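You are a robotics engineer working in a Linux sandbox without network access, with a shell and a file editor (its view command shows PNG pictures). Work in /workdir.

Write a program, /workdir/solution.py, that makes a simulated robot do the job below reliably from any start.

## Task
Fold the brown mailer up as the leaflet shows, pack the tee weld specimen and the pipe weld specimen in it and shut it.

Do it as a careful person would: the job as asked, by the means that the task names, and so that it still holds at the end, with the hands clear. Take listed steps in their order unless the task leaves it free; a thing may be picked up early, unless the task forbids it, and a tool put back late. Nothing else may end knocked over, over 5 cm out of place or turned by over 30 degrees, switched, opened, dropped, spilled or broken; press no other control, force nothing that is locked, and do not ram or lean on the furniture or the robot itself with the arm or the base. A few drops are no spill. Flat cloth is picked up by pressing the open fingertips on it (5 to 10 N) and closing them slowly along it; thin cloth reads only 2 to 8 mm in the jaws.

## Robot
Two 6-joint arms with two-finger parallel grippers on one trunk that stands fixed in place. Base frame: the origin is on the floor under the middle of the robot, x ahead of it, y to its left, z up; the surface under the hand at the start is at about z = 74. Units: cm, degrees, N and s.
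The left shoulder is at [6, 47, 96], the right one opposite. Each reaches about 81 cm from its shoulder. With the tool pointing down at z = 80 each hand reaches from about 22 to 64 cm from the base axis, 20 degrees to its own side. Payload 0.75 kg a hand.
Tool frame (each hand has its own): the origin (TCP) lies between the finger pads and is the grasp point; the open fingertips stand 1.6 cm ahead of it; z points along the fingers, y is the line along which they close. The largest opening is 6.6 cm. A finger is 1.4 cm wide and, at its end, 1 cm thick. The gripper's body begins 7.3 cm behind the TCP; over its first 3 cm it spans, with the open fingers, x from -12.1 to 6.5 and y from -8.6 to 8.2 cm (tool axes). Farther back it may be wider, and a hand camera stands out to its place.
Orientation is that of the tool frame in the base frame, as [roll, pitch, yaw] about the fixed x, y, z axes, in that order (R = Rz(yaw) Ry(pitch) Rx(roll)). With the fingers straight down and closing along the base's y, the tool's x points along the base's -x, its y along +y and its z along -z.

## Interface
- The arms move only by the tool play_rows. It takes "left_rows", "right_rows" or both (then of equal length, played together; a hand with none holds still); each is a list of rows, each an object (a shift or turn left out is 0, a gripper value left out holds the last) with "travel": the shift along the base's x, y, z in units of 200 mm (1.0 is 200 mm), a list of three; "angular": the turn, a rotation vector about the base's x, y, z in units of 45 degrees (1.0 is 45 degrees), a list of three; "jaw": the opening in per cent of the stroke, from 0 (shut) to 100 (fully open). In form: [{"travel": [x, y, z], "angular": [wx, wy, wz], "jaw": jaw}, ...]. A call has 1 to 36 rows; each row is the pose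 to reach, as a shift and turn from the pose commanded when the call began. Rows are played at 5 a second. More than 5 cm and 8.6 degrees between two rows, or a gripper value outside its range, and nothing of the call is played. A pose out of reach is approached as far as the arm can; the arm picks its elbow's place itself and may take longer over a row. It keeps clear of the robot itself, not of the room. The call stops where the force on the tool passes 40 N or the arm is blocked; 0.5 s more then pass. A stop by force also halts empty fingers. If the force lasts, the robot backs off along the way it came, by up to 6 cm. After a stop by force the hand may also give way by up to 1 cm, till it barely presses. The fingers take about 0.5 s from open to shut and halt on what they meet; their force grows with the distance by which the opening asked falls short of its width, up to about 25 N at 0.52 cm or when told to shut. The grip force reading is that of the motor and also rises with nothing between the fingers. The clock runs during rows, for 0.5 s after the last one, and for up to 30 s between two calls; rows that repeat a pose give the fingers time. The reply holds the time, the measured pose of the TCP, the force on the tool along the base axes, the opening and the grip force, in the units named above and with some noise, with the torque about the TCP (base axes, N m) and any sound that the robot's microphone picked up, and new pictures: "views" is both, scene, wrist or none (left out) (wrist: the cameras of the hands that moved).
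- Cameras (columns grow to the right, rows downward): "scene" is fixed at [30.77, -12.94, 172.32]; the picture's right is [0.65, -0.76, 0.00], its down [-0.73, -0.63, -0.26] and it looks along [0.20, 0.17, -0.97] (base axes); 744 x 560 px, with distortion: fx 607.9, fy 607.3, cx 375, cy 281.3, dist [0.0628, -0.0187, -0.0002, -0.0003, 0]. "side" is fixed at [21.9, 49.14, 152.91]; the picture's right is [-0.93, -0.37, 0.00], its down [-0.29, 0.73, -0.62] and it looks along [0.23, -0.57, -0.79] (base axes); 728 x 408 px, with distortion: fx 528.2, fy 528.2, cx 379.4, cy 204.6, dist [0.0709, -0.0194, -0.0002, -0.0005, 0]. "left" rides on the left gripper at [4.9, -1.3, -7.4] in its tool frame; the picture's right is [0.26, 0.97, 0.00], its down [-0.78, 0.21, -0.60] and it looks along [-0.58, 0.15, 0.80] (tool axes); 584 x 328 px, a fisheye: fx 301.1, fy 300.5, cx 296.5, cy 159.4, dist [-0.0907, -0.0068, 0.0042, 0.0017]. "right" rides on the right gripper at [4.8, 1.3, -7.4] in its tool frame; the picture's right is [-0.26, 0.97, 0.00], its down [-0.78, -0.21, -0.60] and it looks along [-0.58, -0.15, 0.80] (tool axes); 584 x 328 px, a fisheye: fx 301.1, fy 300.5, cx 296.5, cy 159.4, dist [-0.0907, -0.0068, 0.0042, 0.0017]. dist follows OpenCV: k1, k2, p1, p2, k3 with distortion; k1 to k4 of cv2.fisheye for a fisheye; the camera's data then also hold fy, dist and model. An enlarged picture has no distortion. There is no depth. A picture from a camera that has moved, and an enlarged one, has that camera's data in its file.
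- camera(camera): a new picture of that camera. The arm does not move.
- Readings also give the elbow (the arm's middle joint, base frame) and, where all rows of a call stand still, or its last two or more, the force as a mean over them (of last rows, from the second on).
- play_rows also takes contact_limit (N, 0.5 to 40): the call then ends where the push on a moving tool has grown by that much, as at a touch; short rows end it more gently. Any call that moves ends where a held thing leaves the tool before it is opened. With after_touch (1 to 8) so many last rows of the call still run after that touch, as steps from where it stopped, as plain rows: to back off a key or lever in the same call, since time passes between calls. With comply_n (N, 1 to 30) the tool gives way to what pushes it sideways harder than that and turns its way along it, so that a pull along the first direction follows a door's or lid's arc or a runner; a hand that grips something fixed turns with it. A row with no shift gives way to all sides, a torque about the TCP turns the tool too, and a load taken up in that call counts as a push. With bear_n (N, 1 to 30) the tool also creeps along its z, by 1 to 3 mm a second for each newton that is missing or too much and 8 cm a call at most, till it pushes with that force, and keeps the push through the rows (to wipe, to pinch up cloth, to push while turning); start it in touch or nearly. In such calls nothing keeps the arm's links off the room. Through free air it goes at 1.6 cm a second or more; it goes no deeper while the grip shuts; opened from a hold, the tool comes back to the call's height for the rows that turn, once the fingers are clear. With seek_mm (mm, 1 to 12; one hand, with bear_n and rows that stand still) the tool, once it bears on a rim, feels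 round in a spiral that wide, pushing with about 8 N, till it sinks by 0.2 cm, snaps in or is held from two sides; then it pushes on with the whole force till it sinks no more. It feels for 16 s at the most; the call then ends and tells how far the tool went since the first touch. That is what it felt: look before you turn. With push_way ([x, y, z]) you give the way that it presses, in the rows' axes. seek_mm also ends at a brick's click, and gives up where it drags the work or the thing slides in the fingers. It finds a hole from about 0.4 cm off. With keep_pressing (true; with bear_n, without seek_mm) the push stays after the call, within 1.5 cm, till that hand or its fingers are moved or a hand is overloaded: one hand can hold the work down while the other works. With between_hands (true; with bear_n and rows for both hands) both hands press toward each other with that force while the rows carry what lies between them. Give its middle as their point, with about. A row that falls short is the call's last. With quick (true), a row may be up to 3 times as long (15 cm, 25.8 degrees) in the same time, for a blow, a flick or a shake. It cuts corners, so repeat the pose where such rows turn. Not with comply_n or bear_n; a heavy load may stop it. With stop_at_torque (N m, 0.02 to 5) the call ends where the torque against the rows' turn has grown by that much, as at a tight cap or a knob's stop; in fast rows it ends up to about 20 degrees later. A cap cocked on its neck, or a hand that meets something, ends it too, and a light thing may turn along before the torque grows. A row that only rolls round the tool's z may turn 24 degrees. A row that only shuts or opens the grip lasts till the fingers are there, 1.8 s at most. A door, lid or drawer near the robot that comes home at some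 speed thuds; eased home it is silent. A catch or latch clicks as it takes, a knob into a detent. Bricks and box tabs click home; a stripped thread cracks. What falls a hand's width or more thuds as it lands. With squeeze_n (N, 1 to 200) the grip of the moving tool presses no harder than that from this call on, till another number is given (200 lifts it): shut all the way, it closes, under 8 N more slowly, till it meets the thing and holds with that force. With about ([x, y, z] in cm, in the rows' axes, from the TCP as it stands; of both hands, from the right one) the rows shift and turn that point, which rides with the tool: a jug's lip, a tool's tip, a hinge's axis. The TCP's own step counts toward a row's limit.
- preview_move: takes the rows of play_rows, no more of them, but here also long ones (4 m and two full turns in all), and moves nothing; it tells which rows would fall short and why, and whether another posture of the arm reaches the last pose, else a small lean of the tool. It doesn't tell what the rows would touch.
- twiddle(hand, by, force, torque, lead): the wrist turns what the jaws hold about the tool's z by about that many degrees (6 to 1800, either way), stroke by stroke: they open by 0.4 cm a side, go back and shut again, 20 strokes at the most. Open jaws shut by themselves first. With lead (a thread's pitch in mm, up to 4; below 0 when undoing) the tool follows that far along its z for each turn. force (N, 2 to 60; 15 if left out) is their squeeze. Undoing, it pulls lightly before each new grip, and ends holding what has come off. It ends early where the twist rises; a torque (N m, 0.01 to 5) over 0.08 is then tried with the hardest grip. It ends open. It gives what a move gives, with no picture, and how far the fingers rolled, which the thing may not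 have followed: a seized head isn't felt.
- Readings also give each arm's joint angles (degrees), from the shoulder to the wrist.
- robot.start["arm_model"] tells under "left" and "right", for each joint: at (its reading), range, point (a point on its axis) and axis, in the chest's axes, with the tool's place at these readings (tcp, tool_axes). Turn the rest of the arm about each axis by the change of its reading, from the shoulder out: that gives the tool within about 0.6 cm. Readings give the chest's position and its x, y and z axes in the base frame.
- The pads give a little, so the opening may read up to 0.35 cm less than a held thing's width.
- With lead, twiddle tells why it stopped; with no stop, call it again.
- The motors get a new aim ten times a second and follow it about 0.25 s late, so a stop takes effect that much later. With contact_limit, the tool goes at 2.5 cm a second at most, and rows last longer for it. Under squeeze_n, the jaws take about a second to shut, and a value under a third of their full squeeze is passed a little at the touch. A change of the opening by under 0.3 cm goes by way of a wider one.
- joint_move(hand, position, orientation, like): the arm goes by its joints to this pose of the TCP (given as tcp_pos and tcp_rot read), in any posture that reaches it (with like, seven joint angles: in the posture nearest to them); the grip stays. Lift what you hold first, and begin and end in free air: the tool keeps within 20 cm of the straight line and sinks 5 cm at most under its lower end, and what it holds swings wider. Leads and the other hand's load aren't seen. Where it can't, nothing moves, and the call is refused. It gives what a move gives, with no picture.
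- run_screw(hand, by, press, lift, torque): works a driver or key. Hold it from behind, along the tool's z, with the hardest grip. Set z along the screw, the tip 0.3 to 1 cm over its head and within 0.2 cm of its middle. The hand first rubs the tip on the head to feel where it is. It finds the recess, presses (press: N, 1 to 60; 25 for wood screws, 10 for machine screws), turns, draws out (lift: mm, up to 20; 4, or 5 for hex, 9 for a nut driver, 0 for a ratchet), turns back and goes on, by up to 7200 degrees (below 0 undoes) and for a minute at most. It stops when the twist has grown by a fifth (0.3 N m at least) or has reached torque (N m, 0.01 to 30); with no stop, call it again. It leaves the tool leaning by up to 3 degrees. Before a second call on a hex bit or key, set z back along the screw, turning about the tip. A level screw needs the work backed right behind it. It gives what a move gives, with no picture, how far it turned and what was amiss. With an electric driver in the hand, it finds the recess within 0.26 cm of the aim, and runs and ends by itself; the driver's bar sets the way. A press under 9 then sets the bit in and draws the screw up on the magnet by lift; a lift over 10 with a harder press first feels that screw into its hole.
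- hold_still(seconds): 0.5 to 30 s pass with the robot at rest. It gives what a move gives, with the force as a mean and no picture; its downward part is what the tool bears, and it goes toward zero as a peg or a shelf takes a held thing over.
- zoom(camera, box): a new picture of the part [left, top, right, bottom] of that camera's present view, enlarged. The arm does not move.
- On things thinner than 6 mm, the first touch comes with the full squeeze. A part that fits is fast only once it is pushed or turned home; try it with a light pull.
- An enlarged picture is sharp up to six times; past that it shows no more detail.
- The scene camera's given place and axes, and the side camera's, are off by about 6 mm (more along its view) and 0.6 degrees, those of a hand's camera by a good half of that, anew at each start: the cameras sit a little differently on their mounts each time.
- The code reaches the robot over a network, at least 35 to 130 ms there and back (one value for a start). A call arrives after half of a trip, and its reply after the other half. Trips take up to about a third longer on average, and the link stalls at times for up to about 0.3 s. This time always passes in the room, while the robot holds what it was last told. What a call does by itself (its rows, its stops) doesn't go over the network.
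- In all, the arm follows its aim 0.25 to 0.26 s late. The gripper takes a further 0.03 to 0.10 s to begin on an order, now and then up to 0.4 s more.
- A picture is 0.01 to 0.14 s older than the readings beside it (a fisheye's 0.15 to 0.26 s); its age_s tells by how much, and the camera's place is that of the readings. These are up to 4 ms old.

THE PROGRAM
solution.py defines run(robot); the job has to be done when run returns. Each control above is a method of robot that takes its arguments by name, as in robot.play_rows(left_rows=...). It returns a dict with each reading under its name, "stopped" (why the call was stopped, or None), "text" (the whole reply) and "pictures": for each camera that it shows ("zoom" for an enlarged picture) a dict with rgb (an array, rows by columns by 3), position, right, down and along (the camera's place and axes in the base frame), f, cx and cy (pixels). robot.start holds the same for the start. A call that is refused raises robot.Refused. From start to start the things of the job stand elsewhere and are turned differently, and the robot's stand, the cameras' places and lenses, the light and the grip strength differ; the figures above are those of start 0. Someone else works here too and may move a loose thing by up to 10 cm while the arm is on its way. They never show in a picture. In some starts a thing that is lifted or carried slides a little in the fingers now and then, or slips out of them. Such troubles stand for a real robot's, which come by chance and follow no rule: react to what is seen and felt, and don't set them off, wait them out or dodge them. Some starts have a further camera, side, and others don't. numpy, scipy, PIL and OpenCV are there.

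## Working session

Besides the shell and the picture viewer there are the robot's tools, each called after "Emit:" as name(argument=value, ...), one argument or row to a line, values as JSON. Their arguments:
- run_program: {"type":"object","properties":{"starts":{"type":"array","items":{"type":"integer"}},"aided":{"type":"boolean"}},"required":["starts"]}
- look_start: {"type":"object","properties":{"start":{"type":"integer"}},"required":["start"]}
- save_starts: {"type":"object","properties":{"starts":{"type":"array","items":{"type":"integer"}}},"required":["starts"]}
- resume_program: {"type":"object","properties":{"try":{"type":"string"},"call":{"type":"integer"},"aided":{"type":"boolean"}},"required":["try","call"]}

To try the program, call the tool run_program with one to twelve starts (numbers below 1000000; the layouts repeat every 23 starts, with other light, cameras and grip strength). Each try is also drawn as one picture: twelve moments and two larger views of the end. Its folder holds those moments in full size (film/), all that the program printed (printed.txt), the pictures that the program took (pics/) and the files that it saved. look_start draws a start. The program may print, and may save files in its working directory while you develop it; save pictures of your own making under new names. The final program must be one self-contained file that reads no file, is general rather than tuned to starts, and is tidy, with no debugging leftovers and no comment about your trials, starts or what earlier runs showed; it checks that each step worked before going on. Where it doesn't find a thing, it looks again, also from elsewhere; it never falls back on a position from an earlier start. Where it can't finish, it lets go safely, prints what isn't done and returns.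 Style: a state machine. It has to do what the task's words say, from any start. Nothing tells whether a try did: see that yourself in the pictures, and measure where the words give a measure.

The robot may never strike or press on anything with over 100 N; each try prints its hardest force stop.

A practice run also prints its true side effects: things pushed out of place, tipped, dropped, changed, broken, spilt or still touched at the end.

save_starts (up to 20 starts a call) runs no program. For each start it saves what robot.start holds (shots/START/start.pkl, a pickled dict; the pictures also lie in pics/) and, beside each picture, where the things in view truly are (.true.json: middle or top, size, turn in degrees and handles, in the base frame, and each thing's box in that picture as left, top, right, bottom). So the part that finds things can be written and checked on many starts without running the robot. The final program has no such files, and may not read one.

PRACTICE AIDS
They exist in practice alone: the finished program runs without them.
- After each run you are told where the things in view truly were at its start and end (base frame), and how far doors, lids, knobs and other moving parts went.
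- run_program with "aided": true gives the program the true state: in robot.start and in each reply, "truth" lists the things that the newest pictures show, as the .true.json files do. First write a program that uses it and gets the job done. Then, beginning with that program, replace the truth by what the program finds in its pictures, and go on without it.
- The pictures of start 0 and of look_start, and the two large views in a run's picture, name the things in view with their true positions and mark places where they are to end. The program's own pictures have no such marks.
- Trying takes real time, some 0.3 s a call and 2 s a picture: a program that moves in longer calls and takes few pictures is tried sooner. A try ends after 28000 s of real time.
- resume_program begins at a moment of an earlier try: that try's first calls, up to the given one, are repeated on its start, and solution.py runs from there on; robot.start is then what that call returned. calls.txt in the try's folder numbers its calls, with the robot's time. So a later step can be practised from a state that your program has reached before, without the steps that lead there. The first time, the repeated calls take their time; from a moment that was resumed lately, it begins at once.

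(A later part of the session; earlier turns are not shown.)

```bash
cd /workdir/dev; cat task2.py task3.py task4.py
```

```text
    def wing_grip(self, back, wing, lead=0.0, play=0.0, out=0.0):
        """Fingers astride the right wing's edge; they are steeper than the wing by lead."""
        edge = self.on('wingR', 1, 13.15, 17.0, back=back, lid=0, wingR=wing)[0]
        R = self.box.R @ placements({'back': back, 'wingR': wing + lead})['wingR'][0]
        across = 2.1 * sind(lead) / cosd(lead)
        return edge + R @ vec(out - 2.1, 0, across / 2), R @ np.array([-Y, Z, -X]).T, across + 2 * play

    def lift_lid(self, most=86):
        hold, spot = self.facing(-1, 70, 35, 100), self.at(-1, 3, 1, 0)
        wing = self.box.angles['wingR']
        lead = max(54 - wing, 0)
        start = self.wing_grip(0, wing, lead, 1.2, 4.5)
        self.move({self.left: [(spot + 8 * Z, hold, 0)], self.right: [(start[0] + 5 * Z, *start[1:]), start]})
        self.note('holder', self.press({self.left: (spot, hold, 0)}).values())
        self.settle(self.right)
        self.go(self.right, self.wing_grip(0, wing, lead, 1.2), self.wing_grip(0, wing, lead, 0.3), speed=5)
        self.go(self.right, *[self.wing_grip(0, wing + a, lead - a, 0.3) for a in span(0, lead)],
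                self.wing_grip(0, wing + lead), speed=2, hold=2, squeeze_n=12)
        self.note('wing gripped')
        for a, b in ((0, 15), (15, 40), (40, 65), (65, most)):
            self.go(self.right, *[self.wing_grip(c, np.interp(c, (8, 70), (wing + lead, -16))) for c in span(a, b, 5)], speed=12)
            self.box.angles.update(back=b, wingR=np.interp(b, (8, 70), (wing + lead, -16)))
            self.note('lid', b)
        self.wait(8)
        self.go(self.right, *[self.wing_grip(c, -3) for c in span(most, 54)], speed=12)
        self.box.angles.update(back=50, wingR=0)
        self.go(self.right, self.wing_grip(53, -3, 0, 1.3), self.wing_grip(53, -3, 0, 1.3, 6), speed=12, squeeze_n=200)
        self.note('let go')
        self.rise(self.left, by=8)
        self.look()

    def tip_up(self):
        """Presses the raised lid down, which tips the floor and the front wall up into the air."""
        R, back = self.facing(-1, 0, 22, 135), self.box.angles['back']

        def pose(angle, off=0.0):
            point, normal = self.on('lid', -1, 4.0, HALF_Y + 10.0, back=angle, lid=0)
            return against(point - off * normal, -normal, R)
        self.go(self.left, (pose(back)[0] + 5 * Z, R, 0), pose(back, 1.5))
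        self.go(self.left, *[pose(a) for a in span(back, 2)], speed=6)
        self.box.angles['back'] = 0
        self.note('tipped')
        return back - 4

    def front_grip(self, wall, floor=0.0, lead=0.0, play=0.0, out=0.0):
        """Fingers astride the front wall's edge. Wall and floor are slopes; the fingers are steeper by lead."""
        hinge = vec(4.6, HALF_Y - 2 * HALF_Y * cosd(floor), 2 * HALF_Y * sind(floor) + 0.4)
        edge = hinge + WALL * vec(0, -cosd(wall), sind(wall))
        up, normal = vec(0, -cosd(wall + lead), sind(wall + lead)), vec(0, sind(wall + lead), cosd(wall + lead))
        along = -up * cosd(8) - X * sind(8)
        across = 3.3 * sind(lead) / cosd(lead)
        return (self.box.world(edge + (out - 3.3) * up + across / 2 * normal),
                self.box.R @ np.array([np.cross(along, normal), -normal, along]).T, min(across + 2 * play, OPEN))

    def raise_front(self, most=110):
        slope = self.tip_up()
        lead = max(72 - slope, 0)
        self.go(self.right, self.front_grip(slope, slope, lead, 3, 12), self.front_grip(slope, slope, lead, 3, 5))
        self.settle(self.right)
        self.go(self.right, self.front_grip(slope, slope, lead, 3), self.front_grip(slope, slope, lead, 0.2), speed=6)
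        self.go(self.right, *[self.front_grip(slope + a, slope, lead - a) for a in span(0, lead, 5)], speed=4, hold=2)
        self.note('gripped')
        self.go(self.left, (self.left.aim[0] + 14 * Z,), self.look_pose(-1))
        self.box = Box(*self.work, -90, {**self.box.angles, 'back': slope + 4})
        self.go(self.right, self.front_grip(slope + lead, slope), speed=6)
        self.go(self.right, *[self.front_grip(np.interp(f, (0, slope), (85, slope + lead)), f) for f in span(slope, 0, 5)], speed=10)
        self.box.angles['front'] = 85
        self.go(self.right, *[self.front_grip(a) for a in span(85, most)], speed=10)
        self.box.angles['front'] = most
        self.wait(5)
        self.note('front', most)
        self.go(self.right, *[self.front_grip(a) for a in span(most, 80)], self.front_grip(60, 0, 20, 3), speed=10, hold=2)
        self.box.angles['front'] = 62
        self.rise(self.right, by=8)
        self.look()

    work = (36.5, 0)

    def hold_flap(self, s):
        """Presses a side flap on the table with open fingers."""
        arm, R, spot = self.hand(s), self.facing(s, 0, 18, 180), self.at(s, 17.8, 0, 0)
        self.go(arm, (spot + 12 * Z, R, OPEN))
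        self.note('holder', self.press({arm: (spot, R, OPEN)}, depth=0.8).values())

    def sweep(self, arm, name, pose, a, b, speed=8):
        """Leads a hand along pose(angle) while a crease goes from a to b."""
        self.go(arm, *[pose(c) for c in span(a, b)], speed=speed)
        self.box.angles[name] = b
        self.note(name, b)

    def set_front(self, most=158):
        R = self.facing(1, 105, 20, 172)

        def pose(front, off=0.0):
            point, normal = self.on('front', 1, 3.2, -HALF_Y - np.interp(front, (90, 125), (4.9, 4.4)), front=front)
            if front < 90:
                point, normal = point - cosd(front) * (self.box.R @ Y), -self.box.R @ Y
            return against(point + off * normal, normal, R)
        now = self.box.angles['front']
        start = pose(now, 1.3)
        self.go(self.right, (start[0] + 9 * Z, R, 0), start)
        for a, b in ((now, 90), (90, 125), (125, 140), (140, most)):
            self.sweep(self.right, 'front', pose, a, b)
        self.wait(10)
        self.note('held')
        self.sweep(self.right, 'front', pose, most, 70, 12)
        self.box.angles['front'] = 88
        self.rise(self.right, by=8)
        self.note('let go')

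    def set_back(self, most=158):
        def pose(back, r=16.8, off=0.0):
            R = self.facing(1, 190, 58, np.interp(r, (12, 16.8), (216, np.interp(back, (45, 100), (178, 195)))))
            point, normal = self.on('back', 1, 6.2, HALF_Y + r, back=back)
            return against(point + off * normal, normal, R)
        now = self.box.angles['back']
        start = pose(now, off=2.5)
        outside = start[0] + self.box.R @ vec(8, 0, 0)
        self.go(self.right, (self.at(1, 20, -4, 16), start[1], 0), (outside,), start)
        self.sweep(self.right, 'back', pose, now, 100)
        self.sweep(self.right, 'back', pose, 100, 128)
        for a, b in ((16.8, 12), (12, 8), (8, 4.5)):
            self.go(self.right, *[pose(128, r) for r in span(a, b, 1)], speed=8)
            self.note('slid', b)
        for a, b in ((128, 140), (140, most)):
            self.sweep(self.right, 'back', lambda c: pose(c, 4.5), a, b)
        self.wait(10)
        self.note('held')
        self.sweep(self.right, 'back', lambda c: pose(c, 4.5), most, 89, 10)
        self.box.angles['back'] = 88
        self.go(self.right, (self.right.aim[0] + self.box.R @ vec(11, 2, 2),), (self.at(1, 21, 0, 10),))
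        self.note('let go')

    def unhold(self, s):
        self.rise(self.hand(s), by=12)
        self.look()

    def leaning(self, lean, R):
        """Tool axes turned so that the fingers point toward the lid by lean."""
        return rot(self.box.R @ X, lean) @ R

    def wall_grip(self, s, x, lean, jaw=0.0, height=3.0, roll=0.0):
        """Fingers astride the front wall; roll tips the mailer about the floor's edge on this hand's side."""
        point = self.on('front', s, x, -HALF_Y - 2.2, front=90 - (min(lean, 5) if jaw else lean))[0] + (height - 2.2) * Z
        edge, turn = self.at(s, HALF_X, 0, 0), rot(self.box.R @ Y, s * roll)
        return edge + turn @ (point - edge), turn @ self.leaning(lean, self.facing(s, 0, 15, 180)), jaw

    def hold_wall(self, s, x):
        """Grips the front wall from above, at x toward the hand's own side."""
        arm = self.hand(s)
        self.go(arm, self.wall_grip(s, x, 25, 4, 14), self.wall_grip(s, x, 17, 4, 7.5))
        self.settle(arm)
        self.go(arm, self.wall_grip(s, x, 9, 4, 4.5), self.wall_grip(s, x, 4, 2), self.wall_grip(s, x, 4, 0.6), speed=6)
        self.go(arm, self.wall_grip(s, x, 4), speed=2, hold=3)
        self.box.angles['front'] = 86
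        self.note('wall held')

    def leave_wall(self, s, x):
        self.go(self.hand(s), self.wall_grip(s, x, 4, 2.5), self.wall_grip(s, x, 10, 4, 4.5), self.wall_grip(s, x, 17, 4, 7.5),
                self.wall_grip(s, x, 25, 4, 14), speed=10)
        self.note('wall left')

    def fold_ear(self, s, wall, most=156, dwell=6):
        name, way = ('fear', -1) if wall == 'front' else ('bear', 1)
        name += 'R' if s > 0 else 'L'
        arm = self.hand(s)

        def pose(ear, off=0.0):
            last = vec(170, 60, 180) if way < 0 else vec(160, 60, 162)
            first = vec(150, 56, 180) if way < 0 else vec(150, 56, 188)
            R = self.facing(s, *first + (last - first) * np.clip(ear / 90, 0, 1))
            radius = np.interp(ear, (0, 90, 120), (4.1, 3.1, 2.8))
            point, normal = self.on(name, s, EAR_X + radius, way * (HALF_Y + 2.3), **{name: ear, wall: 86})
            return against(point + off * normal, normal, R)
        now = self.box.angles[name]
        start = pose(now, 1.4)
        outside = start[0] + self.box.R @ vec(5 * s, 0, 1)
        self.go(arm, (outside + self.box.R @ vec(3 * s, 0, 4), start[1], 0), (outside,), start)
        for a, b in ((now, 45), (45, 90), (90, 125), (125, most)):
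            self.sweep(arm, name, pose, a, b)
        self.wait(dwell)
        self.note('held')
        self.sweep(arm, name, pose, most, 115, 10)
        self.sweep(arm, name, pose, 115, 75, 10)
        self.box.angles[name] = 85
        self.go(arm, (self.at(s, 20, 0, 8),))
        self.note('let go')

    def straighten_back(self, s):
        """Pushes the back wall upright from behind."""
        arm, start = self.hand(s), self.back_stop(s, 1.0)
        self.travel({arm: (start[0] + self.box.R @ vec(7 * s, 0, 1), start[1], 0)})
        self.go(arm, start)
        self.box.angles['back'] = 95
        self.go(arm, self.back_stop(s), speed=4, hold=8)
        self.note('straightened')
        self.box.angles['back'] = 87
        self.go(arm, self.back_stop(s, 0.8), (start[0] + self.box.R @ vec(8 * s, 0, 1),), speed=12)
        self.note('left it')

    def under_side(self, s, angle):
        outer, top, inner = sided(s, 'outer', 'top', 'inner')
        tilt = np.interp(angle, (20, 90), (55, 24))
        R = self.facing(s, np.interp(tilt, (24, 35, 45, 55), (265, 220, 175, 160)), tilt, 180)
        point, normal = self.on(inner, s, np.interp(angle, (35, 90), (20.1, 19.1)), -2, **{outer: angle, top: 0, inner: 0})
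        return against(point + 1.5 * sind(max(35 - angle, 0)) * normal, normal, R)

    def over_side(self, s, angle):
        outer, top, inner = sided(s, 'outer', 'top', 'inner')
        tilt = np.interp(angle, (0, 90, 165), (24, 14, 0))
        R = self.leaning(np.interp(angle, (0, 60), (0, 8)), self.facing(s, np.interp(angle, (0, 30), (265, 270)), tilt, 180))
        along = np.interp(angle, (0, 60, 135, 148, 160, 180), (19.1, 19.0, 20.5, 20.8, 21.3, 20.5))
        point, normal = self.on(inner, s, along, -2, **{outer: 90, top: angle / 2, inner: angle / 2})
        n = np.abs(normal @ R)
        finger = point + normal * (0.7 * n[0] + 0.5 * n[1] + CARD / 2)
        out = R[:, 1] * np.sign(R[:, 1] @ self.box.R @ X * s)
        room = HALF_X + np.interp(angle, (75, 120, 160, 180), (1.6, 0.5, 0.4, 0.1)) - s * self.box.local(finger)[0]
        jaw = np.clip(room / cosd(tilt) - 0.5, 0, OPEN * min(angle / 50, 1))
        return finger + out * (0.5 + jaw / 2), R, jaw

    def raise_side(self, s, to=90):
        arm, holder, outer = self.hand(s), self.hand(-s), sided(s, 'outer')[0]
        now = max(self.box.angles[outer] - 8, 14)
        start = self.under_side(s, now)
        self.travel({arm: (start[0] + self.box.R @ vec(4 * s, 0, 0.3), start[1], 0)})
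        if now == 14:
            self.go(holder, *[self.wall_grip(-s, 5.5, 4, roll=a) for a in (5, 10)], speed=8)
            self.note('lifted')
        self.go(arm, start, speed=8)
        if now == 14:
            self.go(holder, *[self.wall_grip(-s, 5.5, 4, roll=a) for a in (5, 0)], speed=6)
            self.note('lowered')
        self.sweep(arm, outer, lambda a: self.under_side(s, a), now, 60)
        self.sweep(arm, outer, lambda a: self.under_side(s, a), 60, to)

    def lower_side(self, s):
        arm, outer = self.hand(s), sided(s, 'outer')[0]
        self.sweep(arm, outer, lambda a: self.under_side(s, a), self.box.angles[outer], 36, 14)
        self.box.angles[outer] = 45
        self.go(arm, (arm.aim[0] + self.box.R @ vec(4 * s, 0, 0),))
        self.note('side left')

    def roll_side(self, s):
        arm, holder = self.hand(s), self.hand(-s)
        top, inner, fear, bear = sided(s, 'top', 'inner', 'fear', 'bear')
        self.go(holder, self.wall_grip(-s, 5.5, 1), speed=6)
        self.box.angles.update({fear: 90, bear: 90})
        for a, b in ((0, 85), (85, 148), (148, 160), (160, 168), (168, 180)):
            self.go(arm, *[self.over_side(s, c) for c in span(a, b, 4)], speed=6)
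            self.box.angles.update({top: b / 2, inner: b / 2})
            self.note('roll', b)
        clicks = self.clicks
        low = arm.aim[0]
        for up, squeeze in ((0, 8), (1.0, 10), (1.5, 13)):
            self.go(arm, (low + up * Z, None, 0), speed=4, hold=2, squeeze_n=6)
            self.go(arm, (None, None, 0), hold=4, squeeze_n=200)
            self.note('pinched')
            self.go(arm, (low + (up / 2 - 1.2) * Z,), speed=2, hold=2, squeeze_n=squeeze)
            self.note('seated')
            if self.clicks > clicks:
                break
        self.go(arm, (None, None, 2.5), (arm.aim[0] - 8 * arm.aim[1][:, 2],), speed=8, squeeze_n=200)
        self.note('let go')
        self.travel({arm: self.look_pose(s)})
        if self.clicks == clicks:
            raise Trouble('the side did not lock')

    def pick(self, arm, item):
        """Takes a specimen off the table; returns the tool's tilt and the width that is held."""
        points, ways = self.obstacles(arm), []
        for tilt in (16, 0, -16, 32, -32, 42):
            for point, spin, width in item.grips():
                R = tool(spin, tilt, spin + 180)
                tip = point + (0.3 + clearance(R, 0)) * Z + 0.4 * R[:, 2] * (1, 1, 0)
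                qs = [arm.solve(tip + h * Z, R, HOME, 6) for h in (0, 9)]
                if all(q is not None and q[4] > 20 for q in qs):
                    room = min(room_around(tip + h * Z, R, OPEN, points) for h in (0, 4.5, 9))
                    ways.append((40 * min(room, 2) - abs(tilt - 16) - 0.1 * abs(qs[0][5] + 120), tip, R, tilt, width))
        if not ways:
            raise Trouble('the %s is out of reach' % item.name)
        _, tip, R, tilt, width = max(ways, key=lambda way: way[0])
        self.travel({arm: (tip + 9 * Z, R, OPEN)})
        self.go(arm, (tip + 3 * Z,), speed=10)
        self.note('above')
        self.settle(arm)
        self.note('settled')
        self.go(arm, (tip,), speed=6)
        self.go(arm, (None, None, 0), speed=8, hold=3, squeeze_n=200)
        self.note('gripped', item.name, tilt, width)
        self.go(arm, (tip + 9 * Z,), speed=8, carrying=True)
        self.note('lifted')
        return tilt, width

    def pack(self, s, item):
        arm = self.hand(s)
        tilt, width = self.pick(arm, item)
        R = self.box.R @ tool(270, 16, 90)
        tip = self.at(s, 3.2, 0.2, CARD + 0.35 + clearance(R, 0) + 2.3 * sind(abs(16 - tilt)))
        self.travel({arm: (tip + self.box.R @ vec(0, -1.5, 8.3), R)}, carrying=True)
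        self.settle(arm)
        self.go(arm, (tip + self.box.R @ vec(0, -0.5, 3),), (tip,), speed=6, carrying=True)
        self.note('down')
        self.go(arm, (None, None, width + 1.0), speed=4, hold=2)
        self.go(arm, (tip + self.box.R @ vec(0, -2, 9),), speed=10)
        self.note('packed')
        self.travel({arm: self.look_pose(s)})

    def lid_grip(self, s, jaw=0.0, up=0.0, x=3.0, lean=3.0, spin=0):
        """Fingers astride the lid, from its free end; the lid leans forward by lean."""
        point = self.on('lid', s, x, 18.6 + up, lid=90 + lean - self.box.angles['back'])[0]
        return point, self.leaning(lean + up, self.facing(s, spin, 8 + 2 * up, 180)), jaw

    def hold_lid(self, s, **how):
        arm = self.hand(s)
        self.travel({arm: self.lid_grip(s, OPEN, 3.5, 19, **how)})
        self.go(arm, self.lid_grip(s, OPEN, 3.5, **how), speed=12)
        self.settle(arm)
        self.go(arm, self.lid_grip(s, OPEN, 0.5, **how), speed=8)
        self.box.angles['lid'] = 93 - self.box.angles['back']
        self.go(arm, self.lid_grip(s, 0.8, **how), speed=6)
        self.go(arm, self.lid_grip(s, **how), speed=2, hold=3)
        self.note('lid held')

    def leave_lid(self, s, **how):
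        self.go(self.hand(s), self.lid_grip(s, 5, **how), self.lid_grip(s, 5, 3.5, **how), self.lid_grip(s, 5, 3.5, 19, **how), speed=12)

    def tip_lid(self, s, most=55, rest=30):
        """Starts the lid's crease with the lid in hand."""
        arm = self.hand(s)
        self.hold_lid(s, spin=180)
        self.box.angles['back'] = 91
        for a, b in ((3, 12), (12, 20), (20, 30), (30, most)):
            self.go(arm, *[self.lid_grip(s, lean=c, spin=180) for c in span(a, b, 5)], speed=7)
            self.box.angles['lid'] = b
            self.note('lid', b)
        self.wait(5)
        self.box.angles['back'] = 89
        self.go(arm, *[self.lid_grip(s, lean=c, spin=180) for c in span(most, rest, 5)], speed=10)
        self.box.angles['lid'] = rest + 1
        self.leave_lid(s, lean=rest, spin=180)
        self.note('let go')

    def fold_wing(self, s, most=176, dwell=6):
        name, arm = 'wingR' if s > 0 else 'wingL', self.hand(s)

        def pose(wing, off=0.0):
            R = self.facing(s, 150, 62, np.interp(wing, (0, 90), (188, 162)))
            point, normal = self.on(name, s, WING_X + np.interp(wing, (0, 90, 120), (4.3, 3.4, 3.1)), 17.0, **{name: wing})
            return against(point + off * normal, normal, R)
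        now = self.box.angles[name]
        start = pose(now, 1.4)
        self.travel({arm: (start[0] + self.box.R @ vec(5 * s, 0, 0), start[1], 0)})
        self.go(arm, start)
        for a, b in ((now, 45), (45, 90), (90, 125), (125, most)):
            self.sweep(arm, name, pose, a, b)
        self.wait(dwell)
        self.note('held')
        self.sweep(arm, name, pose, most, 80, 10)
        self.box.angles[name] = 92
        self.go(arm, (self.at(s, 20, 0, 14),))
        self.note('let go')

    def back_stop(self, s, off=0.0):
        point, normal = self.on('back', s, 7.3, HALF_Y + 4.1)
        return against(point + off * normal, normal, self.facing(s, 188, 65, 207))

    def on_tuck(self, lid, tuck, off=0.0):
        slope = lid + tuck + self.box.angles['back'] - 90
        radius = 3.4 + 0.7 * cosd(slope - 112) if slope > 112 else np.interp(slope, (30, 90), (4.4, 4.1))
        point, normal = self.on('tuck', 1, -3.0, 21.0 + radius, lid=lid, tuck=tuck)
        return against(point + (off - 0.3) * normal, normal, self.leaning(22, self.facing(1, 90, 12, 180)))

    def insist(self, paths, extra, speed):
        """Leads hands along paths against a load; extra (arm -> shift) keeps what they have been giving way."""
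        self.move({arm: [(p + extra[arm], *rest) for p, *rest in path] for arm, path in paths.items()}, speed=speed, hold=1)
        for arm, path in paths.items():
            extra[arm] = np.clip(extra[arm] + 0.8 * (path[-1][0] - arm.pose()[0]), -1.6, 1.6)

    def brace(self, s, off=0.0, up=0.0):
        """Open fingers low behind the back wall."""
        R = self.leaning(-17, self.facing(s, 90, 22, 180))
        return self.at(s, 3.5, HALF_Y + 0.7 + off, 0.6 + clearance(R, 4) + up), R, 4.0

    def shut(self):
        arm, holder = self.right, self.left
        self.box.angles['back'] = 91
        now = vec(self.box.angles['lid'], self.box.angles['tuck'])
        start = self.on_tuck(*now, 2.5)
        self.travel({arm: (start[0] + self.box.R @ vec(0, -0.5, 2), start[1], 0)})
        self.go(arm, start, speed=6)

        def way(a, b):
            return [self.on_tuck(*c) for c in np.linspace(a, b, 2 + int(np.abs(b - a).max() / 7))[1:]]
        down = vec(85, now[1] + 3)
        self.go(arm, *way(now, down), speed=8)
        self.box.angles.update(lid=down[0], tuck=down[1])
        self.note('lid down')
        self.travel({holder: self.brace(-1, 2.0, 7)})
        self.go(holder, self.brace(-1, 1.0, 0.5), speed=10)
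        self.settle(holder)
        self.go(holder, self.brace(-1), speed=4)
        self.note('backed')
        stages = [down] + [vec(*c) for c in ((87, 14), (87, 26), (87, 42), (86, 58), (83, 70), (77, 80), (68, 90), (58, 106), (55, 120),
                                             (55, 120), (61, 118), (69, 111)) if c[1] > down[1]]
        extra = {arm: self.box.R @ vec(0, 0.9, -0.4), holder: np.zeros(3)}
        for a, b in zip(stages, stages[1:]):
            self.insist({arm: way(a, b), holder: [self.brace(-1)]}, extra, speed=6)
            self.box.angles.update(lid=b[0], tuck=b[1])
            self.note('tuck', b)
        self.move({arm: [(arm.aim[0] + self.box.R @ vec(0, -4.0, 0.3),)], holder: [self.brace(-1, 0.3)]}, speed=4)
        self.box.angles.update(lid=68, tuck=95)
        self.note('tuck let go')

        def on_lid(lid, off=0.0):
            point, normal = self.on('lid', 1, -1.5, 19.5, lid=lid)
            return against(point + (off - 0.3) * normal, normal, self.facing(1, 90, 12, 180))
        self.go(holder, self.brace(-1, 1.0, 0.5), self.brace(-1, 3.0, 7), (self.at(-1, 18, 8, 12),))
        self.go(arm, (arm.aim[0] + 7 * Z,), on_lid(56, 1.5), speed=12)
        self.note('over')
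        self.sweep(arm, 'lid', on_lid, 60, 80, 4)
        self.sweep(arm, 'lid', on_lid, 80, 92, 3)
        self.wait(10)
        self.note('held shut')
        self.rise(arm, by=8)
        self.note('shut')
```

```bash
cd /workdir/dev; cat dbg.py dj.py mk.py mock.py search.py ll.py mont.py t_look.py clear.py
```

```text
import pickle, traceback
np.set_printoptions(precision=2, suppress=True, linewidth=190)
LOG = open('log.txt', 'w')
_print = print
def log(*a):
    LOG.write(' '.join(str(x) for x in a) + '\n'); LOG.flush()
SHORT = {'front wall': 'front', 'back wall': 'back', 'lid': 'lid', 'tuck flap': 'tuck'}
for _n, _s in (('right', 'R'), ('left', 'L')):
    SHORT.update({_n + ' front ear': 'fear' + _s, _n + ' back ear': 'bear' + _s, _n + ' lid wing': 'wing' + _s,
                  _n + ' outer wall': 'outer' + _s, _n + ' wall top': 'top' + _s, _n + ' inner wall': 'inner' + _s})
def truth(reply):
    out = {}
    for t in reply.get('truth', []):
        n = t['name'].replace('brown mailer', '').strip()
        if t['name'] == 'brown mailer': out['box'] = (*t['centre'], t['yaw'], t['tilt'])
        elif n in SHORT and 'now' in t: out[SHORT[n]] = t['now']
        elif 'specimen' in n: out[n.split()[0]] = (*t['centre'], t['yaw'], t['tilt'])
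    return out
def tstr(reply):
    t = truth(reply)
    return str(t.get('box')) + ' ' + ' '.join('%s=%.0f' % (k, t[k]) for k in NAMES if k in t and abs(t[k]) > 1.5)


import os
TAG = ['']; LATEST = {}
class DevJob(Job):
    nlook = 0
    def note(self, *a):
        a = [list(np.round(list(x), 2)) if hasattr(x, '__iter__') and not isinstance(x, str) else round(x, 2) if isinstance(x, float) else x for x in a]
        o = ' '.join(str(x).replace('np.float64', '') for x in a) + ' t%.0f #%d ' % (self.reply['clock'], self.robot.n)
        for arm in self.arms.values():
            if arm.pose()[0][2] < 100 and abs(self.box.local(arm.pose()[0])[0]) < 26 and self.moved.get(arm.name, True) :
                o += '%s%s e%s F%s g%.1f ' % (arm.name[0], self.box.local(arm.pose()[0]), arm.error() @ self.box.R, np.round(vec(*self.reply[arm.name + '_ft_force']) @ self.box.R).astype(int), arm.gap)
        self.moved = dict(left=False, right=False)
        log(o + '| ' + tstr(self.reply) + ''.join(' %s%s' % (k, v) for k, v in truth(self.reply).items() if k in ('tee', 'pipe') and 'pack' in TAG[0]))
    moved = {}
    def play(self, steps, **k):
        for a in steps: self.moved[a.name] = True
        if 'MOCK' in globals() and self.box: MOCK.boxes[MOCK.n + 1] = self.box.copy()
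        return super().play(steps, **k)
    def true_box(self, reply):
        t = LATEST
        if 'MOCK' in globals(): MOCK.box = self.box.copy(); return
        g = self.gauge
        p = g[0] @ vec(*t['box'][:3]) + g[1]
        self.box.x, self.box.y, self.box.yaw = p[0], p[1], t['box'][3] + g[2]
        for k in NAMES:
            if k in t: self.box.angles[k] = t[k]
    def calibrate(self):
        super().calibrate()
        t = truth(self.seen)['box']; d = self.box.yaw - t[3]; D = rot(Z, d)
        self.gauge = (D, self.box.origin - D @ vec(t[0], t[1], 74), d)
        log('cal', [(a.offset, a.mount) for a in self.arms.values()], self.box.origin, self.box.yaw, t)
    def look_pose(self, s):
        return self.at(s, 22, -4.5, 19), self.facing(s, 160, 25, 160), OPEN
    def look(self):
        if 'MOCK' in globals(): MOCK.box = self.box.copy()
        self.travel({self.hand(s): self.look_pose(s) for s in (1, -1)})
        self.wait(0.7)
        rec = dict(expect=self.box.copy().__dict__, views=[], truth={})
        for arm in self.arms.values():
            sh = Shot(arm, self.picture(arm.name)); sh.view.light = sh.view.brown = None
            rec['views'].append(sh.view.__dict__); rec['truth'].update(truth(self.seen)); self.true_box(self.seen)
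        v = View(self.robot.start['pictures']['scene']) if 'scene' in self.robot.start['pictures'] else self.scene0
        self.scene0 = v
        c = v.project(self.box.world(0, 3, 4)); r = 30 * v.f[0] / np.linalg.norm(self.box.origin - v.position)
        z = self.robot.zoom(camera='scene', box=[int(max(0, c[0] - r)), int(max(0, c[1] - r)), int(min(v.w, c[0] + r)), int(min(v.h, c[1] + r))])
        rec['views'].append(View(z['pictures']['zoom']).__dict__); rec['truth'].update(truth(z)); self.true_box(z)
        rec['box'] = self.box.copy().__dict__; rec['latest'] = dict(LATEST)
        pickle.dump(rec, open('look%03d.pkl' % self.robot.n, 'wb'))
        log('LOOK #%d' % self.robot.n, rec['truth'].get('box'), ' '.join('%s=%.0f' % (k, v) for k, v in self.box.angles.items() if abs(v) > 1.5))
    def peek(self):
        if 'MOCK' in globals(): return
        self.true_box(self.robot.camera(camera='scene')); log('PEEK', LATEST['box'], ' '.join('%s=%.0f' % (k, v) for k, v in self.box.angles.items() if abs(v) > 1.5))
    def item(self, name):
        t = truth(self.robot.start)[name] if 'MOCK' in globals() else LATEST[name]; g = self.gauge; p = g[0] @ vec(*t[:3]) + g[1]
        return Item(name, p[0], p[1], t[3] + g[2])
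    def sync(self):
        self.wait(); [self.recover(a) for a in self.arms.values()]
    def setang(self, **k): self.box.angles.update(k)
    def save(self, name):
        d = {k: v for k, v in self.__dict__.items() if k not in ('robot', 'reply', 'seen', 'arms', 'left', 'right', 'box')}
        pickle.dump((self.robot.n, {k: (v.__dict__, 'View') if isinstance(v, View) else v for k, v in d.items()}, {h: a.__dict__ for h, a in self.arms.items()}, self.box and self.box.__dict__), open('state_%s.pkl' % name, 'wb'))
        log('== done', name, 'call', self.robot.n, 't', self.reply['clock'])

class Counter:
    def __init__(self, robot): self.r = robot; self.n = 0; self.start = robot.start; self.Refused = robot.Refused
    def __getattr__(self, k):
        def f(**a):
            out = getattr(self.r, k)(**a); self.n += 1; LATEST.update(truth(out))
            if out.get('stopped') or 'out of reach' in out.get('text', ''): log('!! #%d' % self.n, out.get('stopped'), [l for l in out['text'].split('\n') if 'reach' in l], '\n', {k: v for k, v in out.items() if 'force' in k or 'joint' in k or 'torque' in k})
            for l in out.get('text', '').split('\n'):
                if 'MOCK' not in globals() and any(w in l.lower() for w in ('sound', 'click', 'thud', 'heard', 'microphone')): log('   sound #%d' % self.n, l[:150], [k for k in out if 'sound' in k])
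            return out
        return f

def run(robot):
    robot = Counter(robot)
    try:
        if RESUME:
            import base64, zlib
            n, d, arms, box = pickle.loads(zlib.decompress(base64.b64decode(RESUME)))
            job = DevJob.__new__(DevJob); job.robot = robot; robot.n = n; job.arms = {}
            for k, v in d.items():
                if isinstance(v, tuple) and len(v) == 2 and isinstance(v[1], str) and v[1] == 'View': o = View.__new__(View); o.__dict__ = v[0]; v = o
                setattr(job, k, v)
            for h in HANDS: job.arms[h] = Arm.__new__(Arm); job.arms[h].__dict__ = arms[h]
            job.left, job.right = job.arms['left'], job.arms['right']
            job.box = Box(0, 0, 0); job.box.__dict__ = box; job.reply = dict(clock=0)
            if 'MOCK' in globals():
                for h, a in job.arms.items(): MOCK.cmd[h] = a.order; MOCK.q[h] = a.q; MOCK.n = n; MOCK.jaw[h] = a.jaw; a.offset = a.offset * 0; a.aim_q = a.solve(*a.aim); MOCK.q[h] = a.aim_q; MOCK.cmd[h] = a.order = a.aim
        else:
            job = DevJob(robot)
        for step in STEPS:
            TAG[0] = step
            eval('job.' + step + ('' if '(' in step else '()')); job.save(step.replace('(', '_').replace(')', '').replace(',', '_'))
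    except Exception:
        log(traceback.format_exc()[-900:])
"""mk.py [RUNDIR:STATE] step... -> solution.py (dev build)"""
import sys,glob,pickle,base64,zlib,ast,os
os.chdir('/workdir'); a=sys.argv[1:]; res=''
if ':' in a[0]:
    r,st=a.pop(0).split(':'); d=sorted(glob.glob(f'runs/{r}*'))[0]; D=pickle.load(open(f'{d}/state_{st}.pkl','rb'))
    def strip(x):
        if isinstance(x,dict): return {k:(None if k in('rgb','light','brown') else strip(v)) for k,v in x.items()}
        if isinstance(x,tuple): return tuple(strip(v) for v in x)
        return x
    D=strip(D); res=base64.b64encode(zlib.compress(pickle.dumps(D))).decode(); print('resume',os.path.basename(d),'call',D[0])
parts=[p for p in 'geo arm see cali room fit items task task2 task3 task4 dbg dj'.split() if os.path.exists(f'dev/{p}.py')]
s=''.join(open(f'dev/{p}.py').read() for p in parts)+f'\nRESUME={res!r}\nSTEPS={a!r}\n'; ast.parse(s); open('solution.py','w').write(s)
"""Kinematic stand-in: python3 dev/mock.py START  (runs solution.py in w/mock)"""
import sys,os,pickle,json,copy
os.makedirs('/workdir/w/mock',exist_ok=True); os.chdir('/workdir/w/mock')
G={'__name__':'sol'}; exec(compile(open('/workdir/solution.py').read(),'solution.py','exec'),G); globals().update({k:v for k,v in G.items() if not k.startswith('__')})
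class Refused(Exception): pass
class Mock:
    Refused=Refused
    def __init__(s,st):
        s.start=pickle.load(open(f'/workdir/shots/{st}/start.pkl','rb')); s.t=0; s.n=0; s.np=0
        s.things=json.load(open(f'/workdir/shots/{st}/pics/000_scene.true.json'))['things']; s.start['truth']=s.things
        t=[t for t in s.things if t['name']=='brown mailer'][0]; s.box=Box(*t['centre'][:2],t['yaw'])
        s.a={h:Arm(h,s.start) for h in HANDS}; s.cmd={h:a.read for h,a in s.a.items()}; s.q={h:a.q.copy() for h,a in s.a.items()}; s.jaw={h:6.6 for h in HANDS}
        s.mount={}
        for h,a in s.a.items():
            v=View(s.start['pictures'][h]); p,R=a.read; s.mount[h]=((v.position-p)@R,R.T@v.axes)
        s.trace=[]; s.boxes={}
    def reply(s,text='click'):
        r=dict(stopped=None,text=text,clock=s.t,pictures={},truth=s.things); s.n+=1
        for h,a in s.a.items():
            p,R=a.chain(s.q[h])[:2]; p[2]=max(p[2],74.0+1.0*abs(R[2,1])*(1+s.jaw[h]/2)+0.7*abs(R[2,0]))
            r.update({h+'_tcp_pos':list(p-1.6*R[:,2]),h+'_tcp_rot':list(Rotation.from_matrix(R).as_euler('xyz',degrees=True)),h+'_joint angles':list(np.insert(s.q[h],2,0)),h+'_finger_gap':s.jaw[h],h+'_ft_force':[0,0,0],h+'_gripper_force':0})
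        return r
    def joint_move(s,hand,position,orientation,like=None):
        R=from_euler(orientation); p=vec(*position)+1.6*R[:,2]; q=s.a[hand].solve(p,R,vec(*like)[JOINTS],0)
        assert q is not None; s.q[hand]=q; s.cmd[hand]=(p,R); s.t+=2; return s.reply()
    def play_rows(s,left_rows=None,right_rows=None,views=None,**k):
        json.dumps([left_rows,right_rows,k]); out={}
        for h,rows in (('left',left_rows),('right',right_rows)):
            if rows is None: continue
            assert 1<=len(rows)<=36; p0,R0=s.cmd[h]; p0=p0-1.6*R0[:,2]; pl,Rl=p0,R0; out[h]=[]
            for r in rows:
                p=p0+20*vec(*r['travel']); R=rot_of(np.radians(45*vec(*r['angular'])))@R0
                assert np.linalg.norm(p-pl)<=5 and np.degrees(np.linalg.norm(rotvec(R@Rl.T)))<=8.6,'row too long'; pl,Rl=p,R
                q=s.a[h].solve(p+1.6*R[:,2],R,s.q[h],0); assert q is not None,('reach',h,p); s.q[h]=q; s.jaw[h]=r['jaw']*.066; s.cmd[h]=(p+1.6*R[:,2],R); out[h].append((*s.cmd[h],s.jaw[h],q))
        assert len({len(v) for v in out.values()})==1
        n=len(next(iter(out.values())))
        for i in range(n): s.trace.append({h:out[h][i] if h in out else (*s.cmd[h],s.jaw[h],s.q[h]) for h in HANDS}|{'tag':G.get('TAG',[''])[0],'call':s.n+1})
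        s.t+=0.5+0.2*n; r=s.reply()
        if views in('wrist','both'): r['pictures']={h:s.pic(h) for h in out}
        return r
    def hold_still(s,seconds): s.t+=seconds; return s.reply()
    def pic(s,cam,box=None):
        p=dict(s.start['pictures'][cam]); s.np+=1
        if cam in HANDS:
            t,R=s.a[cam].chain(s.q[cam])[:2]; ax=R@s.mount[cam][1]; p.update(position=t+R@s.mount[cam][0],right=ax[:,0],down=ax[:,1],along=ax[:,2])
        if box is not None:
            k=744/(box[2]-box[0]); p=dict(p,f=p['f']*k,fy=None,cx=(p['cx']-box[0])*k,cy=(p['cy']-box[1])*k,dist=None,model=None,rgb=np.zeros((int((box[3]-box[1])*k),744,3),np.uint8))
        v=View(p); im=np.full_like(p['rgb'],200); pl=placements(s.box.angles)
        for n in NAMES:
            P=s.box.world(edge_points(PANELS[n][3],0.1)[0]@pl[n][0].T+pl[n][1]); cv2.fillPoly(im,[np.round(np.clip(v.project(P),-3e3,3e3)*16).astype(np.int32)],(190,150,100),cv2.LINE_AA,4)
        p['rgb']=im; return p
    def camera(s,camera): s.n+=1; return dict(pictures={camera:s.pic(camera)},text='',truth=s.things)
    def zoom(s,camera,box): s.n+=1; return dict(pictures={'zoom':s.pic(camera,box)},text='',truth=s.things)
G['Arm'].order_for=lambda self,q,way: self.chain(q-self.offset)[:2]
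m=Mock(int(sys.argv[1])); G['MOCK']=m; G['run'](m); print('calls',m.n,'pictures',m.np,'time',round(m.t))
if os.path.exists('/workdir/dev/clear.py'): exec(open('/workdir/dev/clear.py').read())
import pickle,sys,os
for _p in 'geo arm see cali room items task task2 task3 grip'.split():
    if os.path.exists(f'/workdir/dev/{_p}.py'): exec(open(f'/workdir/dev/{_p}.py').read()) if _p not in('task','task2','task3') else None
exec(''.join(open(f'/workdir/dev/{p}.py').read() for p in('task','task2','task3','task4') if os.path.exists(f'/workdir/dev/{p}.py')))
np.set_printoptions(precision=1,suppress=True,linewidth=200)
from scipy.spatial import ConvexHull
from functools import lru_cache
class _R: start=pickle.load(open('/workdir/shots/0/start.pkl','rb'))
J=Job(_R); J.box=Box(35,0,-90)
@lru_cache(None)
def hulls(jaw,side):
    o={}
    for n,B in gripper_boxes(jaw,side).items():
        H=ConvexHull(B); pts=np.concatenate([B]+[B[i]+(B[j]-B[i])*np.linspace(0,1,4)[1:-1,None] for i in range(len(B)) for j in range(i)])
        o[n]=(np.unique(H.equations.round(4),axis=0),pts,B)
    return o
PP={}
for n in NAMES:
    g=np.stack(np.meshgrid(np.arange(-22,22,1.),np.arange(-12,27,1.),[0]),-1).reshape(-1,3); PP[n]=np.r_[g[within(PANELS[n][3],g)],edge_points(PANELS[n][3],.6)[0]]
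def cloud(angles,touch=()):
    pl=placements({**J.box.angles,**angles}); W={n:J.box.world(PP[n]@pl[n][0].T+pl[n][1]) for n in NAMES}
    W={n:p for n,p in W.items() if p[:,2].max()>74.5}; lab=np.concatenate([[n]*len(p) for n,p in W.items()])
    return np.concatenate(list(W.values())),lab,np.isin(lab,touch)
def clear(s,pose,C,O=None):
    tip,R,jaw=pose; P,lab,touch=C; L=((P-tip)@R); near=np.abs(L).max(1)<24; best=(9,'')
    if O is not None: LO=(O-tip)@R
    for part,(E,pts,B) in hulls(round(jaw,1),-s).items():
        w=tip+B@R.T; d=(L@E[:,:3].T+E[:,3]).max(1); t=part[:3]
        d=d+np.where(touch,{'tip':3,'roo':1.0}.get(t,0),{'tip':.4}.get(t,0)); i=d.argmin()
        best=min(best,(d[i],t+'/'+lab[i]),(np.maximum(w[:,0]-16,w[:,2]-83).min()-2,t+'/trunk'))
        if t!='tip': best=min(best,(w[:,2].min()-74+(t=='roo'),t+'/table'))
        if O is not None: best=min(best,((LO@E[:,:3].T+E[:,3]).max(1).min()-1.5,t+'/other'))
    return best
def others(s,pose):
    return None if pose is None else np.concatenate([pose[0]+p@pose[1].T for _,p,_ in hulls(round(pose[2],1),s).values()])
def best(s,frames,other=None,touch=(),spins=range(-45,300,15),tilts=range(0,71,10),towards=range(-180,180,15),n=6,cap=2.0):
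    """frames: [(angles, R -> (tip,R,jaw))]"""
    Cs=[cloud(a,touch) for a,_ in frames]; O=others(s,other); res=[]; arm=J.hand(s)
    for tl in tilts:
        for tw in (towards if tl else [0]):
            for sp in spins:
                R=J.facing(s,sp,tl,tw); c=(9,'')
                for k,((a,f),C) in enumerate(zip(frames,Cs)):
                    d=clear(s,f(R),C,O); c=min(c,(d[0],d[1]+'@%d'%k))
                    if c[0]<-0.3: break
                else: res.append((min(c[0],cap),c[1],sp,tl,tw))
    res.sort(key=lambda r:(-round(r[0],1),r[3])); out=0
    for c,why,sp,tl,tw in res:
        R=J.facing(s,sp,tl,tw); qs=[arm.solve(*f(R)[:2],HOME,5) for _,f in (frames[0],frames[len(frames)//2],frames[-1])]
        if any(q is None for q in qs) or min(q[4] for q in qs)<18: continue
        print('  %.1f %s spin %d tilt %d toward %d q2 %.0f q5 %.0f q6 %.0f'%(c,why,sp,tl,tw,max(q[1] for q in qs),min(q[4] for q in qs),qs[0][5])); out+=1
        if out>=n: break
    if not out: print('  none of',len(res))
def check(s,poses,other=None,touch=()):
    O=others(s,other)
    for a,p in poses:
        q=J.hand(s).solve(*p[:2],HOME,3); c=clear(s,p,cloud(a,touch),O)
        print('  ',{k:round(v) for k,v in a.items()},J.box.local(p[0]),'%.1f %s'%c,None if q is None else np.round(q[[1,4,5]]))
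"""ll.py RUN [from-regex] : log with only the angles that changed"""
import sys,re,glob
d=sorted(glob.glob('/workdir/runs/%s*'%sys.argv[1]))[-1]; print(d); last={}; on=len(sys.argv)<3
for l in open(d+'/log.txt'):
    l=l.rstrip()
    def sub(m):
        k,v=m.group(1),int(m.group(2))
        if k in last and abs(last[k]-v)<2: return ''
        last[k]=v; return m.group(0)
    l=re.sub(r' (\w+)=(-?\d+)\b',sub,l); l=re.sub(r' +',' ',l).replace('[ ','[').replace(' ]',']')
    if not on and re.search(sys.argv[2],l): on=True
    if on and len(sys.argv)>3 and re.search(sys.argv[3],l): break
    if on: print(l[:240])
import sys,glob,cv2,numpy as np,os
# mont.py RUN cols width names...
def rd(run):
    ds=sorted(glob.glob('/workdir/runs/*'))
    return ds[int(run)] if run.startswith('-') else [d for d in ds if int(os.path.basename(d).split('_')[0])==int(run)][0]
d=rd(sys.argv[1]); cols=int(sys.argv[2]); W=int(sys.argv[3])
fs=[f for n in sys.argv[4:] for f in sorted(glob.glob(f'{d}/{n}.png')+glob.glob(f'{d}/{n}.jpg'))]
ims=[]
for f in fs:
    im=cv2.imread(f); im=cv2.resize(im,(W,int(im.shape[0]*W/im.shape[1])),interpolation=cv2.INTER_AREA)
    cv2.putText(im,os.path.basename(f)[:-4],(4,16),0,0.55,(0,0,255),2); ims.append(im)
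rows=[]
for i in range(0,len(ims),cols):
    r=ims[i:i+cols]; Hh=max(x.shape[0] for x in r)
    r=[np.pad(x,((0,Hh-x.shape[0]),(0,0),(0,0))) for x in r]
    r+= [np.zeros_like(r[0])]*(cols-len(r)); rows.append(np.hstack(r))
cv2.imwrite('/workdir/w/a.png',np.vstack(rows)); print(d,len(fs))
import sys,pickle,glob,cv2,numpy as np
fs=sorted(glob.glob(f'/workdir/runs/{sys.argv[1]}*/look*.pkl')); f=fs[int(sys.argv[2])] if len(sys.argv)>2 else fs[-1]
r=pickle.load(open(f,'rb')); v=[x['rgb'] for x in r['views']]
a=np.vstack(v[:2]); b=cv2.resize(v[2],(int(v[2].shape[1]*a.shape[0]/v[2].shape[0]),a.shape[0]))
cv2.imwrite('/workdir/w/a.png',np.hstack([a,b])[...,::-1]); print(f,[x.shape for x in v])
exec(open('/workdir/dev/grip.py').read())
from scipy.spatial import ConvexHull
from functools import lru_cache
@lru_cache(None)
def hulls(jaw,side):
    o={}
    for n,B in gripper_boxes(jaw,side).items():
        H=ConvexHull(B); pts=np.concatenate([B]+[B[i]+(B[j]-B[i])*np.linspace(0,1,6)[1:-1,None] for i in range(len(B)) for j in range(i)])
        o[n]=(np.unique(H.equations.round(4),axis=0),pts,B)
    return o
PP={}
for n in NAMES:
    g=np.stack(np.meshgrid(np.arange(-22,22,.7),np.arange(-12,27,.7),[0]),-1).reshape(-1,3); PP[n]=np.r_[g[within(PANELS[n][3],g)],edge_points(PANELS[n][3],.4)[0]]
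best={}; calls={}
for r in m.trace: calls.setdefault(r['call'],[]).append(r)
for c,rows in calls.items():
    if rows[0]['tag'] in('survey','calibrate') or c not in m.boxes: continue
    b0=m.boxes[c]; b1=m.boxes.get(min([k for k in m.boxes if k>c],default=c))
    for i,r in enumerate(rows):
        f=(i+1)/len(rows); b=Box(b0.x+f*(b1.x-b0.x),b0.y+f*(b1.y-b0.y),b0.yaw+f*(b1.yaw-b0.yaw),{k:b0.angles[k]+f*(b1.angles[k]-b0.angles[k]) for k in b0.angles}); pl=placements(b.angles)
        W={n:b.world(PP[n]@pl[n][0].T+pl[n][1]) for n in NAMES}; W={n:p for n,p in W.items() if p[:,2].max()>74.5}
        def rep(h,part,what,d,lim):
            k=(r['tag'],h[0],part.rstrip('+-1'),what)
            if d<lim and (k not in best or d<best[k][0]): best[k]=(d,c,f)
        for h in HANDS:
            rep(h,'q5','',r[h][3][4],22); rep(h,'q2lim','',70-r[h][3][1],5); tip,R,jaw=r[h][:3]; sd=1 if h=='left' else -1; Hs=hulls(round(jaw,1),sd)
            for part,(E,pts,B) in Hs.items():
                w=tip+B@R.T
                if part[:3]!='tip': rep(h,part,'table',w[:,2].min()-74,1.0)
                rep(h,part,'trunk',np.maximum(w[:,0]-16,w[:,2]-83).min(),2)
                for n,P in W.items(): rep(h,part,n,(((P-tip)@R)@E[:,:3].T+E[:,3]).max(1).min(),0.0 if part[:3]=='tip' else 0.6)
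                if h=='left' and np.linalg.norm(tip-r['right'][0])<32:
                    t2,R2,j2=r['right'][:3]
                    for p2,(E2,pts2,_) in hulls(round(j2,1),-1).items(): rep(h,part,'r.'+p2.rstrip('+-1'),(((t2+pts2@R2.T-tip)@R)@E[:,:3].T+E[:,3]).max(1).min(),2.0)
last=None
for k,(d,c,f) in sorted(best.items(),key=lambda t:t[1][1:]):
    if k[0]!=last: print('\n'+k[0],end=': '); last=k[0]
    print('%s.%s/%s %.1f#%d(%.1f)'%(*k[1:],d,c,f),end='; ')
print()
```

```bash
cd /workdir; ls runs/045*; python3 dev/ll.py 045 | tail -40; python3 dev/t_look.py 045 0; cat dev/grip.py
```

```text
calls.txt
film
film.png
log.txt
look390.pkl
look408.pkl
pics
printed.txt
solution.py
state_leave_lid_1.pkl
state_look.pkl
state_tip_lid_1.pkl
/workdir/runs/045_start14
== done leave_lid_1 call 385 t 792.8
LOOK #390 (38.3, 0.6, 74.1, -91.0, 0) front=89 back=87 lid=6 fearR=89 bearR=89 wingR=92 outerR=90 topR=83 innerR=97 fearL=89 bearL=89 wingL=95 outerL=90 topL=89 innerL=90
== done look call 390 t 799.6
lid held t809 #396 l[-21.94 -5.11 19.45] e[0.17 0.28 0.45] F[2 3 -4] g6.6 r[3. 5.15 13.72] e[-0. 0.1 0.13] F[0 0 3] g0.2 | (38.4, 0.6, 74.2, -91.0, 0) lid=4
lid 12 t811 #397 r[3.02 3.51 13.59] e[0.02 0.04 0.14] F[-17 12 -1] g0.2 | (38.2, 0.6, 74.2, -91.0, 0) back=91 lid=11
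lid 20 t812 #398 r[2.98 2.48 13.31] e[-0.02 0.02 0.16] F[-15 10 -2] g0.2 | (38.2, 0.7, 74.2, -91.0, 0) lid=18
lid 30 t813 #399 r[3. 1.25 12.72] e[-0. -0.01 0.12] F[-15 7 0] g0.2 | (38.3, 0.7, 74.2, -91.0, 0) lid=28
lid 55 t816 #400 r[2.92 -1.24 10.61] e[-0.08 -0.08 0.23] F[-2 0 4] g0.2 | (38.4, 0.8, 74.2, -90.0, 1) lid=52
let go t828 #403 r[18.88 -0.11 15.99] e[-0.12 0.18 0.37] F[-8 6 -1] g5.1 | (38.6, 0.6, 74.1, -91.0, 0) lid=28
== done tip_lid_1 call 403 t 828.4
LOOK #408 (38.6, 0.6, 74.1, -91.0, 0)
== done look call 408 t 831.7
 eval('job.' + step + ('' if '(' in step else '()')); job.save(step.replace('(', '_').replace(')', '').replace(',', '_'))
 ~~~~^^^^^^^^^^^^^^^^^^^^^^^^^^^^^^^^^^^^^^^^^^^^^^^
 File "<string>", line 1, in <module>
 File "solution.py", line 1328, in shut
 self.travel({holder: (stop[0] + self.box.R @ vec(-7, 0, 2), stop[1], 0), arm: (start[0] + self.box.R @ vec(0, -0.5, 3), start[1], 0)})
 ~~~~~~~~~~~^^^^^^^^^^^^^^^^^^^^^^^^^^^^^^^^^^^^^^^^^^^^^^^^^^^^^^^^^^^^^^^^^^^^^^^^^^^^^^^^^^^^^^^^^^^^^^^^^^^^^^^^^^^^^^^^^^^^^^^^^^^
 File "solution.py", line 842, in travel
 self.follow({arm: self.route(arm, goal) for arm, goal in goals.items()}, **options)
 ~~~~~~~~~~^^^^^^^^^^^
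 File "solution.py", line 837, in route
 raise Trouble('the %s hand cannot reach %s' % (arm.name, np.round(goal[0], 1)))
<run_path>.Trouble: the right hand cannot reach [39.7 3.6 97.]

/workdir/runs/045_start14/look390.pkl [(328, 584, 3), (328, 584, 3), (564, 744, 3)]
def gripper_boxes(jaw, side):
    """tool frame, origin at the tip: list of 8-corner hexahedra"""
    def hexa(z0, x0, y0, z1, x1=None, y1=None):
        x1 = x1 or x0; y1 = y1 or y0
        return np.array([(x, y, z) for z, xs, ys in ((z0, x0, y0), (z1, x1, y1)) for x in xs for y in ys], float)
    out = {}
    for s in (1, -1):
        out['tip%+d' % s] = hexa(0, (-.7, .7), (s * jaw / 2, s * (jaw / 2 + 1.0)), -3.2, (-.9, .9), (s * jaw / 2, s * (jaw / 2 + 1.2)))
        out['root%+d' % s] = hexa(-3.2, (-.9, .9), (s * jaw / 2, s * (jaw / 2 + 1.2)), -8.9, (-2.8, 2.8), (s * jaw / 2, s * (jaw / 2 + 3.2)))
    out['rail'] = np.array([(x, y, z) for z in (-8.9, -11.5) for x, y in ((2.3, 8.6), (3.6, 2.5), (3.6, -2.5), (2.3, -8.6), (-2.3, 8.6), (-3.6, 2.5), (-3.6, -2.5), (-2.3, -8.6))])
    out['fish'] = hexa(-8.9, (3, 6.5), (-1.3 * side - 1.3, -1.3 * side + 1.3), -11.5)
    out['bulky'] = hexa(-8.9, (-12.1, -6), (-2.4, 2.4), -15)
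    out['motor'] = hexa(-11.5, (-3.3, 3.3), (-3.3, 3.3), -22)
    return out
```

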